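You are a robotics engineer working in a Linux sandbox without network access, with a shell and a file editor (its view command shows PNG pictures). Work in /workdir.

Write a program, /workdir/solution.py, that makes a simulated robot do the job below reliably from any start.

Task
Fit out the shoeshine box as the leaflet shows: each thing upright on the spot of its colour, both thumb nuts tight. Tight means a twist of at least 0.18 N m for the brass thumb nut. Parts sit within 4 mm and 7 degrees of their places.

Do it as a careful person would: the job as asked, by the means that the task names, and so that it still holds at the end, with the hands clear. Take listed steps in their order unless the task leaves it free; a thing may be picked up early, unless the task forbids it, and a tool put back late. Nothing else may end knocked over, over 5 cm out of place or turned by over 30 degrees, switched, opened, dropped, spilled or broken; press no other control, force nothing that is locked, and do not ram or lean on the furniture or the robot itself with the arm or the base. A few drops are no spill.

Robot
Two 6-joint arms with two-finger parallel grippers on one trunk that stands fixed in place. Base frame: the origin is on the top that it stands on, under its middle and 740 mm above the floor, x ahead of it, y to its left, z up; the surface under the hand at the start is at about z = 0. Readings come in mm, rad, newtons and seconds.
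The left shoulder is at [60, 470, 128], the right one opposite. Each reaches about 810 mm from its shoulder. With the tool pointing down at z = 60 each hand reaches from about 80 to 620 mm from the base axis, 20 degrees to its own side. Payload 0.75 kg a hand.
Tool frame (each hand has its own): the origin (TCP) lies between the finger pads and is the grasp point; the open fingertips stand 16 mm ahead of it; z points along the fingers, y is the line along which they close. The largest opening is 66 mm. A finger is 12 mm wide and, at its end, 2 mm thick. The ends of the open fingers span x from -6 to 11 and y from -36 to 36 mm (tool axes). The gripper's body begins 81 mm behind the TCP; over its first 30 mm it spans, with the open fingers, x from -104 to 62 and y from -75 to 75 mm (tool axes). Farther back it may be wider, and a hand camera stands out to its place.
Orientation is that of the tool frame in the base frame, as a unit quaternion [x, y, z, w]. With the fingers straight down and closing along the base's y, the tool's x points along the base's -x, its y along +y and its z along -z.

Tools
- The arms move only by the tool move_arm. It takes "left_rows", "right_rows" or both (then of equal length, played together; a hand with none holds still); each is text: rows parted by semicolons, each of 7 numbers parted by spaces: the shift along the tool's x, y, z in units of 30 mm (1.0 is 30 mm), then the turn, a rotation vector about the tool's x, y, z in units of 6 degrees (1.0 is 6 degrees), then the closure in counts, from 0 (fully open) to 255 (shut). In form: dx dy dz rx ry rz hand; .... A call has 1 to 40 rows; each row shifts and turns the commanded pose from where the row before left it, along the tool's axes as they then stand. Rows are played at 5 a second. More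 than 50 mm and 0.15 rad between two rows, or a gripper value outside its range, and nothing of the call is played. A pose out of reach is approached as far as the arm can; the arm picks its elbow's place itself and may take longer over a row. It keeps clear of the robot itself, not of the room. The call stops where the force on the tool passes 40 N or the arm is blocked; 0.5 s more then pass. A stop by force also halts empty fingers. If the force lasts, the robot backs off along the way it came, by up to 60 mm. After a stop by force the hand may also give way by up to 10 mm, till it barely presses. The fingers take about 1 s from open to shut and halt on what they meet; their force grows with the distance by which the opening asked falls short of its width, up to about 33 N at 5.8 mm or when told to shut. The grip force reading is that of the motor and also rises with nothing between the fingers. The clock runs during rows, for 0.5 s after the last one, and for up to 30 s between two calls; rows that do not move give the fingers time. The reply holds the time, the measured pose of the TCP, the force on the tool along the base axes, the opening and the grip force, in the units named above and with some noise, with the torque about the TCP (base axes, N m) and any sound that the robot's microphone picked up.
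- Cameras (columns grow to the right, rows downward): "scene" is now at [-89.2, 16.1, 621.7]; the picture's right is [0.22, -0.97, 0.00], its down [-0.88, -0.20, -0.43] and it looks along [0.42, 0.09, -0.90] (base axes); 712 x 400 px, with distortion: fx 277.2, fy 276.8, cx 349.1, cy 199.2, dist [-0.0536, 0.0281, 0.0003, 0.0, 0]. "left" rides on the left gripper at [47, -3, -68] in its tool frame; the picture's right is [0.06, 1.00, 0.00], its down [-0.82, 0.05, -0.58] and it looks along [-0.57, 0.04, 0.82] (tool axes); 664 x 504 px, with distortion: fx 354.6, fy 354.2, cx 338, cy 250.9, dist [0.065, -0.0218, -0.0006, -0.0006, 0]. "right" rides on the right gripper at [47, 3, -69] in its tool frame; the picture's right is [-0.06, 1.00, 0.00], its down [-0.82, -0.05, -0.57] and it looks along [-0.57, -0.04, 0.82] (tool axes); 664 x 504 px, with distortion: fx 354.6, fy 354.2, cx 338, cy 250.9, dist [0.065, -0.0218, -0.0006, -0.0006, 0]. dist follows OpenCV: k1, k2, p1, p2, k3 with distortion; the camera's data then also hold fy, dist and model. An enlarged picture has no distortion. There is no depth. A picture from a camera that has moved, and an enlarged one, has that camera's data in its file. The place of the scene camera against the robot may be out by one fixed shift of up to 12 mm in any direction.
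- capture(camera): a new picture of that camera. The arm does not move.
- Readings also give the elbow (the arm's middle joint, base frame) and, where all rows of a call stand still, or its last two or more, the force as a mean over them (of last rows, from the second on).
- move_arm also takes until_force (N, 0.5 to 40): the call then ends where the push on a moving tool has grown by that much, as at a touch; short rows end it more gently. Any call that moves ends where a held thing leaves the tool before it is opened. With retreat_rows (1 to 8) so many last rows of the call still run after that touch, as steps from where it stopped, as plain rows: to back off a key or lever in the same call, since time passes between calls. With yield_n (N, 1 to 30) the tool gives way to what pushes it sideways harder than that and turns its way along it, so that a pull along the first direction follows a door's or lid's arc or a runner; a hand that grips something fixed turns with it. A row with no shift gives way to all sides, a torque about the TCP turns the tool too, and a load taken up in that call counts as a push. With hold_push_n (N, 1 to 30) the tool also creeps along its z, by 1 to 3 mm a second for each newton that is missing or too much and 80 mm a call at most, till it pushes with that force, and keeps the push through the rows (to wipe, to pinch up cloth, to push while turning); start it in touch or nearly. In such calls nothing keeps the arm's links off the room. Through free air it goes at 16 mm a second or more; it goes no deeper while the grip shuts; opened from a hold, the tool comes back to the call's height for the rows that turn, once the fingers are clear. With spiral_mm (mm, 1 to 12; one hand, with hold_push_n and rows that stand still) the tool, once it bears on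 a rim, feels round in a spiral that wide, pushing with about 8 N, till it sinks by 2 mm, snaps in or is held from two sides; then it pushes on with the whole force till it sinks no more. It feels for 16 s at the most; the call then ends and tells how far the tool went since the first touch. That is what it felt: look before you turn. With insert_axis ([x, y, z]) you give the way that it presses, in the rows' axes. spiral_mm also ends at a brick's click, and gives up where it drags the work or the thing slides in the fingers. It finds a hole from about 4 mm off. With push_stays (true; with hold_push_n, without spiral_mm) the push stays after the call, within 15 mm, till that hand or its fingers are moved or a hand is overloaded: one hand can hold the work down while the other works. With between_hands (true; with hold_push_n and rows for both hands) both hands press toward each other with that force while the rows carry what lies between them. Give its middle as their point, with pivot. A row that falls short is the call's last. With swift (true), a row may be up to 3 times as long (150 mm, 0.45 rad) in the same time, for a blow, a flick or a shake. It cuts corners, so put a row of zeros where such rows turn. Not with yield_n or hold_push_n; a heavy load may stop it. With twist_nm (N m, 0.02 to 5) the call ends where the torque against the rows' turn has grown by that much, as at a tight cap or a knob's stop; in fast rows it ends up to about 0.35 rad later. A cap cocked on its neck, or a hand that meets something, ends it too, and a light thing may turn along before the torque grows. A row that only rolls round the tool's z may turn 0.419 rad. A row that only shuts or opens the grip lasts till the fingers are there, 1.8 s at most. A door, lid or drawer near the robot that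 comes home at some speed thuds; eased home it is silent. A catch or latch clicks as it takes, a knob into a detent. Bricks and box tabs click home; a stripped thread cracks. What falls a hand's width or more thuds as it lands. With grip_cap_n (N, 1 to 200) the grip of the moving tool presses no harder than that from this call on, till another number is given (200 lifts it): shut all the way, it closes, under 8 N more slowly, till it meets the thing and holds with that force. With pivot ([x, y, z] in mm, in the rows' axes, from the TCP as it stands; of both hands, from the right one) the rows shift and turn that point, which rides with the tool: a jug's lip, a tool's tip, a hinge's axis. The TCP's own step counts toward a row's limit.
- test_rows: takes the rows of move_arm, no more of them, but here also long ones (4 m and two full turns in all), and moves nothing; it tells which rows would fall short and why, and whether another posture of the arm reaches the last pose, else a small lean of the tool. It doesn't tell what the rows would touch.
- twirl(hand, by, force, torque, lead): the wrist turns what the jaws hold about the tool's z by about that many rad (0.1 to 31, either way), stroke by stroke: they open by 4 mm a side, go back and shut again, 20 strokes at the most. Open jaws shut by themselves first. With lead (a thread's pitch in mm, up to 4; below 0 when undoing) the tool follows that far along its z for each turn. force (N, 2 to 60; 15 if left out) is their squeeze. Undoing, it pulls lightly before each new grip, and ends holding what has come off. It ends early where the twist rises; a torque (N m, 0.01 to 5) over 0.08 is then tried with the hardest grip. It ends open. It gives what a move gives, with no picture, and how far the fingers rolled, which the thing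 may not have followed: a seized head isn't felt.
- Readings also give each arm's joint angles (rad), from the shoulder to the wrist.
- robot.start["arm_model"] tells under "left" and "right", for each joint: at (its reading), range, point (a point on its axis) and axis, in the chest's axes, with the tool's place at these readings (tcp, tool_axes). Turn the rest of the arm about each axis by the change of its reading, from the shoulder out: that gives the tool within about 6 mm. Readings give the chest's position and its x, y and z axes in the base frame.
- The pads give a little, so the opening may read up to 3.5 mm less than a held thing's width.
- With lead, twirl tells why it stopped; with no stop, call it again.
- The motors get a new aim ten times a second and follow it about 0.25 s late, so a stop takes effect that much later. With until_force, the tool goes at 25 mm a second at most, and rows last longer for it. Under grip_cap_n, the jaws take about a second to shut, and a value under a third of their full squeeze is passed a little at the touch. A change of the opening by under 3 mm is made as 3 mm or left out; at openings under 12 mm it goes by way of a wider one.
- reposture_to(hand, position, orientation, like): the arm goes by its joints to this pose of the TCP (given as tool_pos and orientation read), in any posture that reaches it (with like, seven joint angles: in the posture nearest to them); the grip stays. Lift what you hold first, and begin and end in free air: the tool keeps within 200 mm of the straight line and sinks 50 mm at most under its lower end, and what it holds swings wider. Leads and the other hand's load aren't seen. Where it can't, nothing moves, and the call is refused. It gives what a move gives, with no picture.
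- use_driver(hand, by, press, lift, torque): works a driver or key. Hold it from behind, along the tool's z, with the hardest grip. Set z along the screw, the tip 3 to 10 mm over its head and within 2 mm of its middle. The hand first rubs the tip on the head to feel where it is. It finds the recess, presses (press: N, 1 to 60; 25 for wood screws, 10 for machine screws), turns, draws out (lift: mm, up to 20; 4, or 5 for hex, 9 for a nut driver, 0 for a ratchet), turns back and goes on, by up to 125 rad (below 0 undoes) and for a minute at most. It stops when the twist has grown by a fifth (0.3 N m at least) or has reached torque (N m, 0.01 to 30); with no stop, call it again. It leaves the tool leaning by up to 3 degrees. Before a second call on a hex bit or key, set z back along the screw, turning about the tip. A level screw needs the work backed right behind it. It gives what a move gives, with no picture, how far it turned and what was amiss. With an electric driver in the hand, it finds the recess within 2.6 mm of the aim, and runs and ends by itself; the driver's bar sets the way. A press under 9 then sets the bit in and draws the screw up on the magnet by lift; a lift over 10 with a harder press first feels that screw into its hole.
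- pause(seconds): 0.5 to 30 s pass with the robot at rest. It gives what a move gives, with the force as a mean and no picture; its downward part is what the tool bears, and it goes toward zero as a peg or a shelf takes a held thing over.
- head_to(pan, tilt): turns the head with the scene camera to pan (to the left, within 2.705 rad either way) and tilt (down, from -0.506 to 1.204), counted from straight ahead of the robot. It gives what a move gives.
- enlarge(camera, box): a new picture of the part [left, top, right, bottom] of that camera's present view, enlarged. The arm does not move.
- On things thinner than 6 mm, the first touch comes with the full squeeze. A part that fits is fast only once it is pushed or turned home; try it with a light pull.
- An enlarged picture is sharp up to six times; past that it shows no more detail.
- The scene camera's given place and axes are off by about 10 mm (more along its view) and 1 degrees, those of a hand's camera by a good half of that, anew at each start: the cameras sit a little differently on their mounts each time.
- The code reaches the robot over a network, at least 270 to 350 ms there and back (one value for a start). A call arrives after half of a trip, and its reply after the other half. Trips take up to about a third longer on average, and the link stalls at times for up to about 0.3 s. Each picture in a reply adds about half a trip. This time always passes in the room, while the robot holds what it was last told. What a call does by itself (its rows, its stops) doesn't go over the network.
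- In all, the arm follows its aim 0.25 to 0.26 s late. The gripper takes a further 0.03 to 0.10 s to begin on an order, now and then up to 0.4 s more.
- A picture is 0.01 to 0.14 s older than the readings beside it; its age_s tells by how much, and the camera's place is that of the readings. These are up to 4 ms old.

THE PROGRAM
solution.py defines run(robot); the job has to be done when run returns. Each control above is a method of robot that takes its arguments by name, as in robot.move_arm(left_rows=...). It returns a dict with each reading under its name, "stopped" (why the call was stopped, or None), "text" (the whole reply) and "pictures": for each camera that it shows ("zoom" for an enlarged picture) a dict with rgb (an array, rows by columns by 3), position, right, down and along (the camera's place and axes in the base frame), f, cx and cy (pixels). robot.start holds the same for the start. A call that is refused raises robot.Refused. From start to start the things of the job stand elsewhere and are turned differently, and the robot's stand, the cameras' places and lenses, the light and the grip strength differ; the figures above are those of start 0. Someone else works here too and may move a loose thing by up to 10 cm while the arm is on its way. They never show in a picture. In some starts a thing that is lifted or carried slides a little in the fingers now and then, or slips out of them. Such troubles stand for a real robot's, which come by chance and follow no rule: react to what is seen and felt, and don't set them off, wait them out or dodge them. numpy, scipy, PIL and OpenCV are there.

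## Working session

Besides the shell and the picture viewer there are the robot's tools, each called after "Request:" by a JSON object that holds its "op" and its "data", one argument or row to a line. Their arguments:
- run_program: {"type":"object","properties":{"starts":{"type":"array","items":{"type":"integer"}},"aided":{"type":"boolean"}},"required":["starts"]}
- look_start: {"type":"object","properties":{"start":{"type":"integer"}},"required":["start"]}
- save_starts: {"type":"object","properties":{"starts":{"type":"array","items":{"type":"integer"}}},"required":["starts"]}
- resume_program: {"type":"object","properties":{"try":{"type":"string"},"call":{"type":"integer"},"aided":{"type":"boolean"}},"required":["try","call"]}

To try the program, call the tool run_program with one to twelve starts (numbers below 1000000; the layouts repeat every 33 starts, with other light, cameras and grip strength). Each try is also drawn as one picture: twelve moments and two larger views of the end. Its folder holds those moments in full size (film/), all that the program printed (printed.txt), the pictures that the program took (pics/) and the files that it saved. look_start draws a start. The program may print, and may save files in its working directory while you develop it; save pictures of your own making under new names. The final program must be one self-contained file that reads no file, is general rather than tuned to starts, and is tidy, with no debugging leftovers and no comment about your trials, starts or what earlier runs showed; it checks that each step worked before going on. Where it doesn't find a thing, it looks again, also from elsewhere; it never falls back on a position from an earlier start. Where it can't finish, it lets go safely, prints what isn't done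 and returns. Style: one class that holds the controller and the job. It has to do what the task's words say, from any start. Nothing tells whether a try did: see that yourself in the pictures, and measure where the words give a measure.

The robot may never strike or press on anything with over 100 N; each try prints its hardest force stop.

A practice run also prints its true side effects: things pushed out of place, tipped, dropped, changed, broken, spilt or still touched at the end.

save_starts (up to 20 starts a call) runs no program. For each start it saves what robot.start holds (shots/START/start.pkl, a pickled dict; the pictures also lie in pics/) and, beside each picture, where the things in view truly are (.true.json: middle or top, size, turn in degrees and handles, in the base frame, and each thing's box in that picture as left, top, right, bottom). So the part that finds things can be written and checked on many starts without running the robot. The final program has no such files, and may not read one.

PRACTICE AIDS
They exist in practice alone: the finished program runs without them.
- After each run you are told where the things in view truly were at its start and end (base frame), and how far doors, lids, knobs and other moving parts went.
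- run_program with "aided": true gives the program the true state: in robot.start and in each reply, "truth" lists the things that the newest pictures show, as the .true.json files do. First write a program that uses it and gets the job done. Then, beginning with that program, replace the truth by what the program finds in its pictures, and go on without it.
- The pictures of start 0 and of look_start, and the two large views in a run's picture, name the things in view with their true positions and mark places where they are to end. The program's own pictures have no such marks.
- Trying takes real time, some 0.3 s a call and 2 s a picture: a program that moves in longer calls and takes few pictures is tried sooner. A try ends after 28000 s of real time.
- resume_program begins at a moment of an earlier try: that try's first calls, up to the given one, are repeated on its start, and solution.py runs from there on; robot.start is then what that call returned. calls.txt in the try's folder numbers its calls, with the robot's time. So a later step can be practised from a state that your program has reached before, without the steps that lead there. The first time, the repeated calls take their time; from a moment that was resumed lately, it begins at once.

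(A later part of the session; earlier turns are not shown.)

Request:
{"op": "run_program", "data": {
  "starts": [114],
  "aided": true
}}

```text
start 114: the program ran to its end; ended at 47 s after 25 calls; force stops 0; side effects: none; picture: runs/046_start114/film.png
truly, at the start (base frame, mm): shoeshine box middle [333.0, 47.0, 74.0], turned 178.0 degrees; long divider middle [259.0, 290.0, 34.0], turned -67.0 degrees; short divider middle [194.0, 263.0, 34.0], turned -67.0 degrees; short divider middle [227.0, 276.0, 34.0], turned -67.0 degrees; blue cleaner bottle middle [518.0, -377.0, 48.0], turned -62.0 degrees; white whitener bottle middle [432.0, -320.0, 48.0], turned -79.0 degrees; yellow dauber brush middle [421.0, -162.0, 39.0], turned -161.0 degrees; black cream jar middle [278.0, -296.0, 28.0], turned 141.0 degrees; red cream jar middle [216.0, -463.0, 28.0], turned 110.0 degrees; green cream jar middle [405.0, -432.0, 28.0], turned 81.0 degrees; bridge bar middle [120.0, -116.0, 12.0], turned 90.0 degrees; green footrest middle [418.0, 300.0, 11.0], turned -119.0 degrees; brass thumb nut middle [372.0, -237.0, 8.0], turned 105.0 degrees; brass thumb nut middle [237.0, -90.0, 8.0], turned 31.0 degrees; leaflet middle [622.0, -13.0, 133.0], turned -92.0 degrees; wooden divider holder middle [227.0, 276.0, 13.0], turned -67.0 degrees
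truly, at the end (base frame, mm): shoeshine box middle [333.0, 47.0, 74.0], turned 178.0 degrees; long divider middle [259.0, 290.0, 34.0], turned -67.0 degrees; short divider middle [194.0, 263.0, 34.0], turned -67.0 degrees; short divider middle [227.0, 276.0, 34.0], turned -67.0 degrees; blue cleaner bottle middle [518.0, -377.0, 48.0], turned -62.0 degrees; white whitener bottle middle [432.0, -320.0, 48.0], turned -79.0 degrees; yellow dauber brush middle [421.0, -162.0, 39.0], turned -161.0 degrees; black cream jar middle [278.0, -296.0, 28.0], turned 141.0 degrees; red cream jar middle [216.0, -463.0, 28.0], turned 110.0 degrees; green cream jar middle [405.0, -432.0, 28.0], turned 81.0 degrees; bridge bar middle [120.0, -116.0, 12.0], turned 90.0 degrees; green footrest middle [418.0, 300.0, 11.0], turned -119.0 degrees; brass thumb nut middle [372.0, -237.0, 8.0], turned 105.0 degrees; brass thumb nut middle [237.0, -90.0, 8.0], turned 31.0 degrees; leaflet middle [622.0, -13.0, 133.0], turned -92.0 degrees; wooden divider holder middle [227.0, 276.0, 13.0], turned -67.0 degrees
[-0.06 -0.14  1.52 -0.02  1.77  0.01] [0.065, -0.333, 0.0, 1.714, 0.017, 1.77, -0.01]
1.9 True [-0.04 -0.1   1.31 -0.02  1.89  0.02] [0.044, -0.298, 0.0, 1.503, 0.023, 1.895, -0.023] []
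1.95 True [-0.04 -0.1   1.31 -0.02  1.94  0.02] [0.044, -0.298, 0.0, 1.503, 0.023, 1.944, -0.023] []
2.0 True [-0.04 -0.1   1.31 -0.02  1.99  0.02] [0.042, -0.298, 0.0, 1.503, 0.023, 1.993, -0.024] []
2.05 True [-0.04 -0.11  1.31 -0.02  2.04  0.03] [0.038, -0.3, 0.0, 1.503, 0.023, 2.039, -0.028] []
2.1 True [-0.04 -0.1   1.31 -0.02  2.09  0.03] [0.04, -0.3, 0.0, 1.503, 0.016, 2.091, -0.028] []
2.15 True [-0.04 -0.1   1.31 -0.02  2.14  0.03] [0.04, -0.3, 0.0, 1.503, 0.016, 2.142, -0.028] []
2.2 True [-0.04 -0.1   1.31 -0.01  2.19  0.03] [0.04, -0.3, 0.0, 1.503, 0.016, 2.189, -0.026] []
1.9 True [-0.48  0.08  0.92  0.08  1.89  0.01] [0.48, -0.112, 0.0, 1.112, -0.08, 1.89, -0.01] []
1.95 True [-0.48  0.08  0.92  0.08  1.94  0.01] [0.482, -0.11, 0.0, 1.11, -0.082, 1.944, -0.012] []
2.0 True [-0.48  0.08  0.91  0.08  1.99  0.01] [0.482, -0.11, 0.0, 1.108, -0.084, 1.993, -0.012] []
2.05 True [-0.48  0.09  0.91  0.08  2.04  0.01] [0.483, -0.11, 0.0, 1.107, -0.084, 2.044, -0.012] []
2.1 True [-0.49  0.09  0.91  0.08  2.09  0.01] [0.485, -0.11, 0.0, 1.107, -0.082, 2.093, -0.007] []
2.15 True [-0.48  0.09  0.91  0.08  2.14  0.01] [0.483, -0.11, 0.0, 1.108, -0.082, 2.136, -0.012] []
2.2 True [-0.48  0.08  0.92  0.09  2.18  0.01] [0.483, -0.11, 0.0, 1.112, -0.086, 2.185, -0.01] []
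1.9 True [-1.8  -0.52  1.27  0.36  1.9  -0.06] [1.799, -0.717, 0.0, 1.466, -0.361, 1.902, 0.056] []
1.95 True [-1.8  -0.52  1.27  0.36  1.96 -0.06] [1.798, -0.721, 0.0, 1.466, -0.36, 1.957, 0.054] []
2.0 True [-1.8  -0.52  1.27  0.35  2.01 -0.06] [1.801, -0.721, 0.0, 1.466, -0.354, 2.009, 0.058] []
2.05 True [-1.81 -0.52  1.27  0.36  2.06 -0.07] [1.808, -0.721, 0.0, 1.466, -0.354, 2.061, 0.065] []
2.1 True [-1.82 -0.52  1.27  0.36  2.11 -0.07] [1.812, -0.721, 0.0, 1.466, -0.353, 2.11, 0.068] []
2.15 True [-1.82 -0.52  1.27  0.35  2.16 -0.08] [1.822, -0.717, 0.0, 1.466, -0.356, 2.166, 0.082] []
2.2 False [-1.79 -0.52  1.27  0.34  2.19 -0.06] [1.792, -0.717, 0.0, 1.466, -0.34, 2.185, 0.056] ['left hand out of reach, approached as far as the arm can: row 1 (row 1: joint 5 at its end (1 is at the shoulder); short by 3.0 mm and 0.017 rad)']
```

```bash
cd /workdir; ls; wc -l src/*.py; cat src/build.sh; df -h /workdir | tail -1
```

```text
__pycache__
dev
pics
runs
shots
solution.py
src
src_037
src_038
src_044
src_045
start0
tmp
   138 src/dbg.py
   502 src/p1_geometry.py
   289 src/p2_vision.py
   521 src/p4_control.py
   234 src/p5_plan.py
   458 src/p6_job.py
     4 src/p9_run.py
    25 src/t1.py
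    20 src/t10.py
    14 src/t11.py
    16 src/t12.py
     9 src/t13.py
    28 src/t2.py
     2 src/t3.py
    39 src/t4.py
    38 src/t5.py
    23 src/t6.py
     6 src/t7.py
     6 src/t8.py
    15 src/t9.py
  2387 total
#!/bin/bash
# build.sh [test.py]: with a test file, a debug build; without, the final program
cd /workdir/src
if [ -n "$1" ]; then cat p[1-8]*.py dbg.py "$@" > ../solution.py; else cat p[1-9]*.py > ../solution.py; fi
python -m pyflakes ../solution.py 2>/dev/null | head; python -m py_compile ../solution.py
/dev/vda        252G   32G   50G  39% /
```

```bash
cd /workdir; cat src/p6_job.py
```

```text
    # ------------------------------------------------------------------------ handling

    def inspect(self, hand, name, spreads=(), facing=None):
        """Looks at a thing from close by, if need be from a second side; gives what measure gives."""
        place, parent = apply(self.where(name), (0, 0, self.kinds[name].top / 2)), self.things[name].parent
        ground, looks = self.ground(hand), []
        facings = [self.facing(hand, place, yaw, lean) for yaw, lean
                   in ((0, 0.1), (0, 0.35), (0.9, 0.3), (-0.9, 0.3), (0, -0.25), (0, 0.6))]
        self.set_opening(hand, 66, wait=False)
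        for turned in facings if facing is None else [facing] + facings:
            tool = self.viewpoint(hand, place, turned, 190, ground)
            path = tool is not None and self.way_to(hand, tool)
            if path:
                self.follow(hand, path)
                view = self.snap(hand)
                if parent:
                    self.loosen(parent, (0.4, 0.4, 0, 0, 0, 0.002))
                    self.measure(view, parent, NUDGED)
                looks.append(self.measure(view, name, *spreads))
                if looks[-1] or len(looks) > 1:
                    break
        return verdict(looks)

    def lose(self, hand, name):
        """Notes that a thing, or the holder that it stood in, has to be looked for."""
        parent = self.things[name].parent
        self.missing.add(parent if parent == "holder" else name)
        if name in self.handled and KINDS[name].falls:
            self.find(self.snap(hand), name)
        raise Trouble(f"the {name} is not where it was")

    def grip(self, hand, name, grasp):
        """Looks at a thing from close by and shuts the fingers on it."""
        arm, sort, parent = self.arms[hand], self.kinds[name], self.things[name].parent
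        self.loosen(parent or name, (2, 2, 0, 0, 0, 0.01 * (not sort.round)))
        facing = self.where(name) @ grasp
        facing[:3, 3] = 0
        if self.inspect(hand, name, [NUDGED], facing) is False:
            self.lose(hand, name)
        rise = sort.top - sort.tip + 8
        self.set_opening(hand, sort.width + 12)
        self.travel(hand, shift(z=rise + 14) @ self.where(name) @ grasp, (14, 8, 4))
        self.loosen(name, (0.7, 0.7, 0.3, 0, 0, 0.003 * (not sort.round)))
        if self.measure(self.snap(hand), name, NUDGED) is False:
            self.lose(hand, name)
        tool = self.where(name) @ grasp
        self.align(hand, shift(z=rise) @ tool, 1.2)
        if not self.lower(hand, tool):
            raise Trouble(f"the fingers met something at the {name}")
        self.set_opening(hand, 0)
        if abs(arm.opening - sort.width + 1) > 5:
            raise Trouble(f"the fingers missed the {name}")
        arm.origin = parent, inverse(self.where(parent)) @ self.where(name)
        self.hand_over(name, hand)
        self.loosen(name, sort.give * GRIPPED)
        arm.held = name
        self.handled.add(name)

    def lift(self, hand):
        """Lifts the gripped thing, away from the arm's base if that is near, and nothing with it."""
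        arm, tool = self.arms[hand], self.where(hand)
        name, parent = arm.held, arm.origin[0]
        out = tool[:2, 3] - arm.shoulder[:2]
        out *= 0.1 * (parent is None and np.linalg.norm(out) < 150)
        self.glide(hand, shift(*out, 32) @ tool)
        if parent == "box" and self.measure(self.zoom("box"), "box") is False:
            self.lower(hand, tool)
            self.release(hand, *arm.origin)
            raise Trouble(f"the {name} sticks in the box")
        self.check_hold(hand)

    def slide_box(self, place):
        """Takes the box by a post and slides it over the table to a place close by."""
        sort, box = KINDS["box"], self.where("box")
        ground = height_maps(self.bodies(("box", *HANDS)), self.edges)
        hand, grasp = min(product(HANDS, sort.grasps), key=lambda way: sum(
            self.strains(way[0], sort, pose, way[1], ground, False)[0] for pose in (box, place)))
        self.park(HANDS[hand == "left"])
        self.grip(hand, "box", grasp)
        try:
            self.glide(hand, self.holding_at(hand, place), 3)
        finally:
            self.release(hand, None, np.eye(4))
        if self.inspect(hand, "box", [NUDGED]) is False:
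            self.lose(hand, "box")

    def take_as_righted(self, hand, into):
        """From now on, counts a fallen thing in the hand as one that is to stand a quarter turn on."""
        arm = self.arms[hand]
        name = arm.held
        self.note(name, hand, inverse(self.where(hand)) @ self.where(name) @ into, FIRM)
        self.loosen(name, GRIPPED)
        self.kinds[name] = self.kinds[name].righted

    def has_dropped(self, hand):
        arm = self.arms[hand]
        return arm.held is not None and arm.opening < KINDS[arm.held].width - 4.5

    def check_hold(self, hand):
        """Makes sure that the hand still has its thing, and sees how it holds it.

        So close a view tells little of a hanging thing, which is therefore taken to be where it
        was gripped unless it has clearly slid.
        """
        name = self.arms[hand].held
        sort = self.kinds[name]
        if self.has_dropped(hand):
            raise Trouble(f"the {name} has slipped out")
        view = self.snap(hand)
        before, belief = self.where(name), (self.state.copy(), self.doubt.copy())
        self.loosen(name, sort.give * CREEP)
        seen = self.measure(view, name, *sort.give * SLID)
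        slide = inverse(before) @ self.where(name)
        if seen is False or tilt_of(slide) > 0.14:
            raise Trouble(f"the {name} has turned in the fingers")
        if sort.hangs and np.linalg.norm(slide[:3, 3]) < 3.5:
            self.state, self.doubt = belief
        return view

    def present(self, hand):
        """Holds a thing up to the head camera, side on, to see how it lies in the fingers."""
        name = self.arms[hand].held
        place = np.array([290, math.copysign(150, self.arms[hand].shoulder[1]), 310])
        x, y, _ = place - self.overview.pose[:3, 3]
        for side in (1, -1):
            path = self.way_to(hand, shift(*place) @ turn(z=math.atan2(y, x) + side * np.pi / 2)
                               @ turn(y=np.pi))
            if path:
                self.follow(hand, path)
                reach = np.linalg.norm(self.outline(name) - place, axis=1).max()
                view = self.snap("scene", place + 1.2 * reach * np.vstack([np.eye(3), -np.eye(3)]))
                self.measure(view, hand + " fingers")
                belief = self.state.copy(), self.doubt.copy()
                self.loosen(name, SLID[0])
                if self.measure(view, name, SLID[1], TURNED) and self.measure(self.snap(hand), name):
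                    return
                self.state, self.doubt = belief
        self.measure(self.snap(hand), name, *SLID, TURNED)

    def sight(self, hand, parent):
        """Measures the held thing and what it is to go into, from the hand and from the head."""
        name = self.arms[hand].held
        view = self.check_hold(hand)
        if parent is None:
            return
        self.loosen(parent, (0.4, 0.4, 0, 0, 0, 0.002))
        near = self.measure(view, parent, NUDGED)
        view = self.zoom(parent, name)
        if not self.measure(view, parent, NUDGED) and not near:
            self.missing.add(parent)
            raise Trouble(f"the {parent} is not where it was")
        if (not self.kinds[name].round and self.measure(view, name) is False
                and self.measure(view, name, *SLID) is False):
            raise Trouble(f"the {name} has turned in the fingers")

    def holding_at(self, hand, pose):
        """The tool's pose at which the thing that it holds has this one."""
        return pose @ inverse(self.where(self.arms[hand].held)) @ self.where(hand)

    def bring(self, hand, places):
        """Takes the held thing over the best (parent, seat, cost) with a clear way; gives that place."""
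        arm, ground = self.arms[hand], self.ground(hand)
        sort, grasp, options = self.kinds[arm.held], self.holding_at(hand, shift(z=4)), []
        for parent, seat, cost in places:
            pose = self.where(parent) @ seat
            strains = self.strains(hand, sort, pose, grasp, ground, parent == "box")
            for spin, strain in zip(sort.turns, strains):
                if strain + cost < np.inf:
                    swing = self.solve(hand, pose @ spin @ grasp)[5] - arm.joints[5]
                    options.append((strain + cost + abs(swing) * (grasp[0, 3] / 130) ** 2,
                                    parent, seat @ spin))
        for _, parent, seat in sorted(options, key=lambda option: option[0])[:5]:
            gate = sort.gates[0] if parent == "box" else 14
            slant = turn(z=SLANT * (arm.held == "long divider" and parent == "box"))
            for extra in (35, 20):
                over = shift(z=gate + extra) @ self.where(parent) @ seat @ slant
                path = self.way_to(hand, self.holding_at(hand, over))
                if path:
                    self.follow(hand, path)
                    return parent, seat
        raise Trouble(f"the {arm.held} cannot be set down as it is held")

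    def put(self, hand, parent, seat):
        """Sets the held thing down from just above: in the box, in the holder or on the table."""
        name = self.arms[hand].held
        sort = self.kinds[name]
        gates = sort.gates if parent == "box" else (14,)
        swing = SLANT * (name == "long divider" and parent == "box")

        def target(height, yaw=0.0):
            return self.holding_at(hand, shift(z=height) @ self.where(parent) @ seat @ turn(z=yaw))

        def height():
            under = sort.skin[sort.skin[:, 2] < 0.1]
            return apply(inverse(self.where(parent) @ seat) @ self.where(name), under)[:, 2].max()

        self.sight(hand, parent)
        if parent is None or sort.round and sort is not NUT:
            self.align(hand, target(gates[0] + 6), 2)
            self.lower(hand, target(12), slack=2)
            self.sight(hand, parent)
            self.align(hand, target(1.7), 1 if parent else 3, 1.3)
            self.lower(hand, target(0), 0, 3)
            return
        self.align(hand, target(gates[0] + 7 + 20 * swing, 0.55 * swing), 0.8)
        if swing:
            self.glide(hand, target(gates[0] + 7), 5)
        for attempt in range(5):
            self.sight(hand, parent)
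            for gate in gates:
                self.shuffle(hand, target(gate - 6), 1 + 0.15 * attempt)
                self.sight(hand, parent)
                if height() > gate - 2:
                    break
            else:
                if sort is not NUT:
                    self.shuffle(hand, target(2), 0.7, 1)
                    self.lower(hand, target(0), 0, 0.3)
                return
            self.glide(hand, shift(z=gates[0] + 14 - height()) @ self.where(hand), 5)
            self.sight(hand, parent)
            self.align(hand, target(gates[0] + 7), 0.8)
        raise Trouble(f"the {name} does not go in")

    def release(self, hand, parent, seat):
        """Lets go of a thing, which is taken to come to rest upright, and lifts the hand clear."""
        arm = self.arms[hand]
        name, arm.held = arm.held, None
        rest = level(inverse(self.where(parent)) @ self.where(name), seat[2, 3])
        self.note(name, parent, rest, (1.5, 1.5, 0.2, 0.003, 0.003, 0.015))
        self.set_opening(hand, self.kinds[name].width + 8)
        depth = self.outline(name)[:, 2].max() - (self.where(hand) @ FINGERTIP)[2, 3]
        self.play(hand, self.raised(hand, arm.joints, max(depth, 0) + 22)[1:])

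    def regrip(self, hand, name):
        """Opens, turns the wrist far back and takes a nut on its stud afresh."""
        self.set_opening(hand, 44)
        self.spin(hand, -STROKE / 2 - self.arms[hand].joints[5])
        self.loosen("box", (1, 1, 0, 0, 0, 0.005))
        self.loosen(name, (0, 0, 1, 0, 0, 0))
        view = self.snap(hand)
        self.measure(view, "box", NUDGED)
        seen = self.measure(view, name, (0, 0, 4, 0, 0, 0))
        tool = (shift(*apply(self.where(name), (0, 0, 6 + FINGERTIP[2, 3])))
                @ turn(z=yaw_of(self.where(hand) @ turn(y=np.pi))) @ turn(y=np.pi))
        beside, above = self.error(hand, tool)
        if not seen or beside > 9 and above < 12:
            raise Trouble(f"the {name} is not between the fingers")
        self.align(hand, tool, 1.5)
        self.set_opening(hand, 0)
        if abs(self.arms[hand].opening - NUT.width + 1) > 5:
            raise Trouble(f"the fingers missed the {name}")
        self.play(hand, [self.reach(hand, shift(z=-1.5) @ tool)])

    def bears_twist(self, hand):
        """Turns on little by little; True as soon as the nut steadily bears the twist asked for."""
        twists = [0.0]
        while len(twists) < 24 and min(twists[-2:]) < TIGHT + WRIST_FRICTION:
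            self.spin(hand, 0.06 if twists[-1] < TIGHT + WRIST_FRICTION else 0.01)
            twists.append(self.robot.pause(seconds=0.5)[hand + "_moment"][2])
        return min(twists[-2:]) >= TIGHT + WRIST_FRICTION

    def tighten(self, hand, name, seat):
        """Runs a nut down its stud stroke by stroke, slowly at the end, until it is tight."""
        arm = self.arms[hand]
        arm.held = None
        height = self.in_box(name)[2, 3] - BAR_TOP
        self.note(name, "box", shift(z=height) @ seat, (0.3, 0.3, 1.5, 0.005, 0.005, 0.001))
        stopped = tight = False
        for _ in range(16):
            self.regrip(hand, name)
            height, start = self.in_box(name)[2, 3] - BAR_TOP, arm.joints[5]
            if stopped:
                tight, stopped = self.bears_twist(hand), False
                if tight:
                    break
            else:
                stopped = not self.spin(hand, STROKE / 2 - start, 0.4 if height > 3 else 0.14,
                                        twist_nm=0.15)
            self.things[name].pose[2, 3] -= PITCH * (arm.joints[5] - start) / (2 * np.pi)
        self.set_opening(hand, 44)
        self.play(hand, self.raised(hand, arm.joints, 35)[1:])
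        if not tight or height > 2.5:
            raise Trouble(f"the {name} does not get tight")

    def in_box(self, name):
        return inverse(self.where("box")) @ self.where(name)

    # ------------------------------------------------------------------------ the leaflet's steps

    def tour(self, hand, stations):
        """Takes a hand's camera to (place, yaw, lean) one by one, and looks for what is missing."""
        ground, seen = self.ground(hand), 0
        for place, yaw, lean in stations:
            tool = self.viewpoint(hand, place, self.facing(hand, place, yaw, lean), 330, ground, 26)
            if tool is not None:
                self.travel(hand, tool, (40, 26))
                view = self.snap(hand)
                self.measure(view, hand + " fingers")
                seen += "box" not in self.missing and bool(self.measure(view, "box"))
                self.look_for_missing(view)
        return seen

    def search_table(self):
        """Looks over the whole table with the hands' cameras until nothing is missing."""
        for hand, side in (("right", -1), ("left", 1)):
            for x, y in ((230, 200), (450, 60), (480, 400), (230, 520), (90, 150)):
                if self.missing:
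                    self.tour(hand, [((x, side * y, 30), 0, 0.2)])
            self.park(hand)

    def survey(self):
        """Finds the room and all things, and learns each arm's errors from views of the box."""
        for hand in HANDS:
            self.park(hand)
        self.read(self.robot.head_to(pan=0.0, tilt=1.0))
        self.take_stock()
        self.find_edges(self.overview)
        if "box" in self.missing:
            self.search_table()
        if "box" in self.missing:
            raise Trouble("the box is not to be found")
        place = apply(self.where("box"), (0, 0, 30))
        for hand in HANDS[::-1]:
            postures = ((0, 0.3), (0.9, 0.1), (0.3, -0.15), (-0.9, 0.1), (-0.4, 0.5), (0.4, 0.5))
            if self.tour(hand, [(place, yaw, lean) for yaw, lean in postures]) < 2:
                raise Trouble(f"the {hand} hand does not get the box into view")
            self.park(hand)
        self.take_stock()
        self.find_edges(self.overview)
        self.search_table()

    def is_seated(self, name):
        sort = KINDS[name]
        for seat, spin in product(sort.seats, sort.turns):
            miss = inverse(seat @ spin) @ self.in_box(name)
            if (math.hypot(*apply(miss, (0, 0, sort.top / 2))[:2]) < 2.3
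                    and np.abs(apply(miss, sort.skin) - sort.skin)[:, 2].max() < 3.5
                    and (sort.round or abs(yaw_of(miss)) < 0.09)):
                return True
        return False

    def carry(self, plan):
        """Brings a thing to its seat or to a stop; True if it is then seen to sit in its seat."""
        name, hand, (parent, seat, _) = plan.name, plan.hand, plan.places[0]
        self.park(HANDS[hand == "left"])
        if self.on_stud(name):
            self.set_opening(hand, 44, wait=False)
            self.travel(hand, shift(z=30) @ self.where(name) @ plan.grasp)
        else:
            self.grip(hand, name, plan.grasp)
            self.lift(hand)
            if plan.rights:
                self.take_as_righted(hand, plan.into)
            parent, seat = self.bring(hand, plan.places)
            self.put(hand, parent, seat)
        if KINDS[name] is NUT and plan.seats:
            self.tighten(hand, name, seat)
        else:
            self.release(hand, parent, seat)
        spreads = UPSET if parent else [NUDGED, ROLLED] if self.kinds[name].righted else [NUDGED]
        looks = [self.inspect(hand, name, spreads)]
        if parent and not (looks[0] and KINDS[name].round):
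            view = self.zoom(parent, name)
            self.measure(view, parent, NUDGED)
            looks.append(self.measure(view, name, *UPSET))
        if verdict(looks) is False:
            self.lose(hand, name)
        return plan.seats and self.is_seated(name)

    def set_aside(self, hand):
        """Sets the held thing down at a stop, where it came from or, failing those, as it hangs."""
        arm = self.arms[hand]
        name = arm.held
        self.play(hand, self.raised(hand, arm.joints, 40)[1:])
        self.take_stock()
        for attempt in range(3):
            with suppress(Trouble):
                self.present(hand)
                places = [arm.origin] if attempt == 1 else self.stops(name, self.kinds[name]) + [arm.origin]
                parent, seat = self.bring(hand, [(*place, 0) for place in places])
                self.put(hand, parent, seat)
                self.release(hand, parent, seat)
                return
        with suppress(Trouble):
            places = [(*spot[:2, 3], 150) for _, spot in self.free_spots(name, self.kinds[name])]
            paths = (self.way_to(hand, shift(*place) @ self.facing(hand, place)) for place in places)
            self.follow(hand, next(filter(None, paths), None))
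        with suppress(Trouble):
            self.lower(hand, shift(z=-self.outline(name)[:, 2].min()) @ self.where(hand))
        self.release(hand, None, np.eye(4))
        self.missing.add(name)

    def recover(self):
        """After trouble: sets down what a hand still holds and takes both hands out of the way."""
        for hand, arm in self.arms.items():
            if self.has_dropped(hand):
                self.hand_over(arm.held, None)
                self.missing.add(arm.held)
                arm.held = None
            if arm.held:
                self.set_aside(hand)
            elif arm.closure:
                self.set_opening(hand, min(66, arm.opening + 6))
                self.play(hand, self.raised(hand, arm.joints, 60)[1:])
                self.set_opening(hand, 66)
        for hand in HANDS:
            self.park(hand)

    def to_do(self):
        return [name for name in STEPS if name not in self.done]

    def take_step(self):
        """Makes one attempt at the next step of the leaflet."""
        if self.to_do()[0] == "bar":
            self.recover()
        self.take_stock()
        if self.riders("box") and "box" not in self.missing:
            self.review()
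        names = [name for name in self.to_do() if KINDS[name] is KINDS[self.to_do()[0]]]
        if not names:
            return
        if self.missing & {"box", *names, *(self.things[name].parent for name in names)}:
            self.recover()
            self.search_table()
        if "box" not in self.missing | self.handled and self.stud_slack(self.where("box")) < 11:
            place = self.handier_place()
            if self.stud_slack(place) > (8 if "bar" in self.done else 22):
                self.slide_box(place)
        plans = [self.plan(name) for name in names
                 if not self.missing & {"box", name, self.things[name].parent}]
        if not plans:
            raise Trouble(f"the {names[0]} is not to be found")
        plan = min(plans, key=lambda plan: plan.cost)
        if plan.cost == np.inf:
            if self.things[plan.name].parent is None:
                self.missing.add(plan.name)
            raise Trouble(f"no hand can bring the {plan.name} to its place")
        self.failures[plan.name, plan.hand, plan.way] += 1
        if self.carry(plan):
            self.done.append(plan.name)

    def run(self):
        attempts, surveyed = Counter(), False
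        while self.to_do() and attempts[len(self.done)] < 12:
            attempts[len(self.done)] += 1
            try:
                if not surveyed:
                    self.survey()
                    surveyed = True
                self.take_step()
            except (Trouble, self.robot.Refused) as trouble:
                print("Setback:", trouble)
                with suppress(Trouble, self.robot.Refused):
                    self.recover()
        with suppress(Trouble, self.robot.Refused):
            self.recover()
        print("Not done: " + ", ".join(self.to_do()) if self.to_do() else "The box is fitted out.")
```

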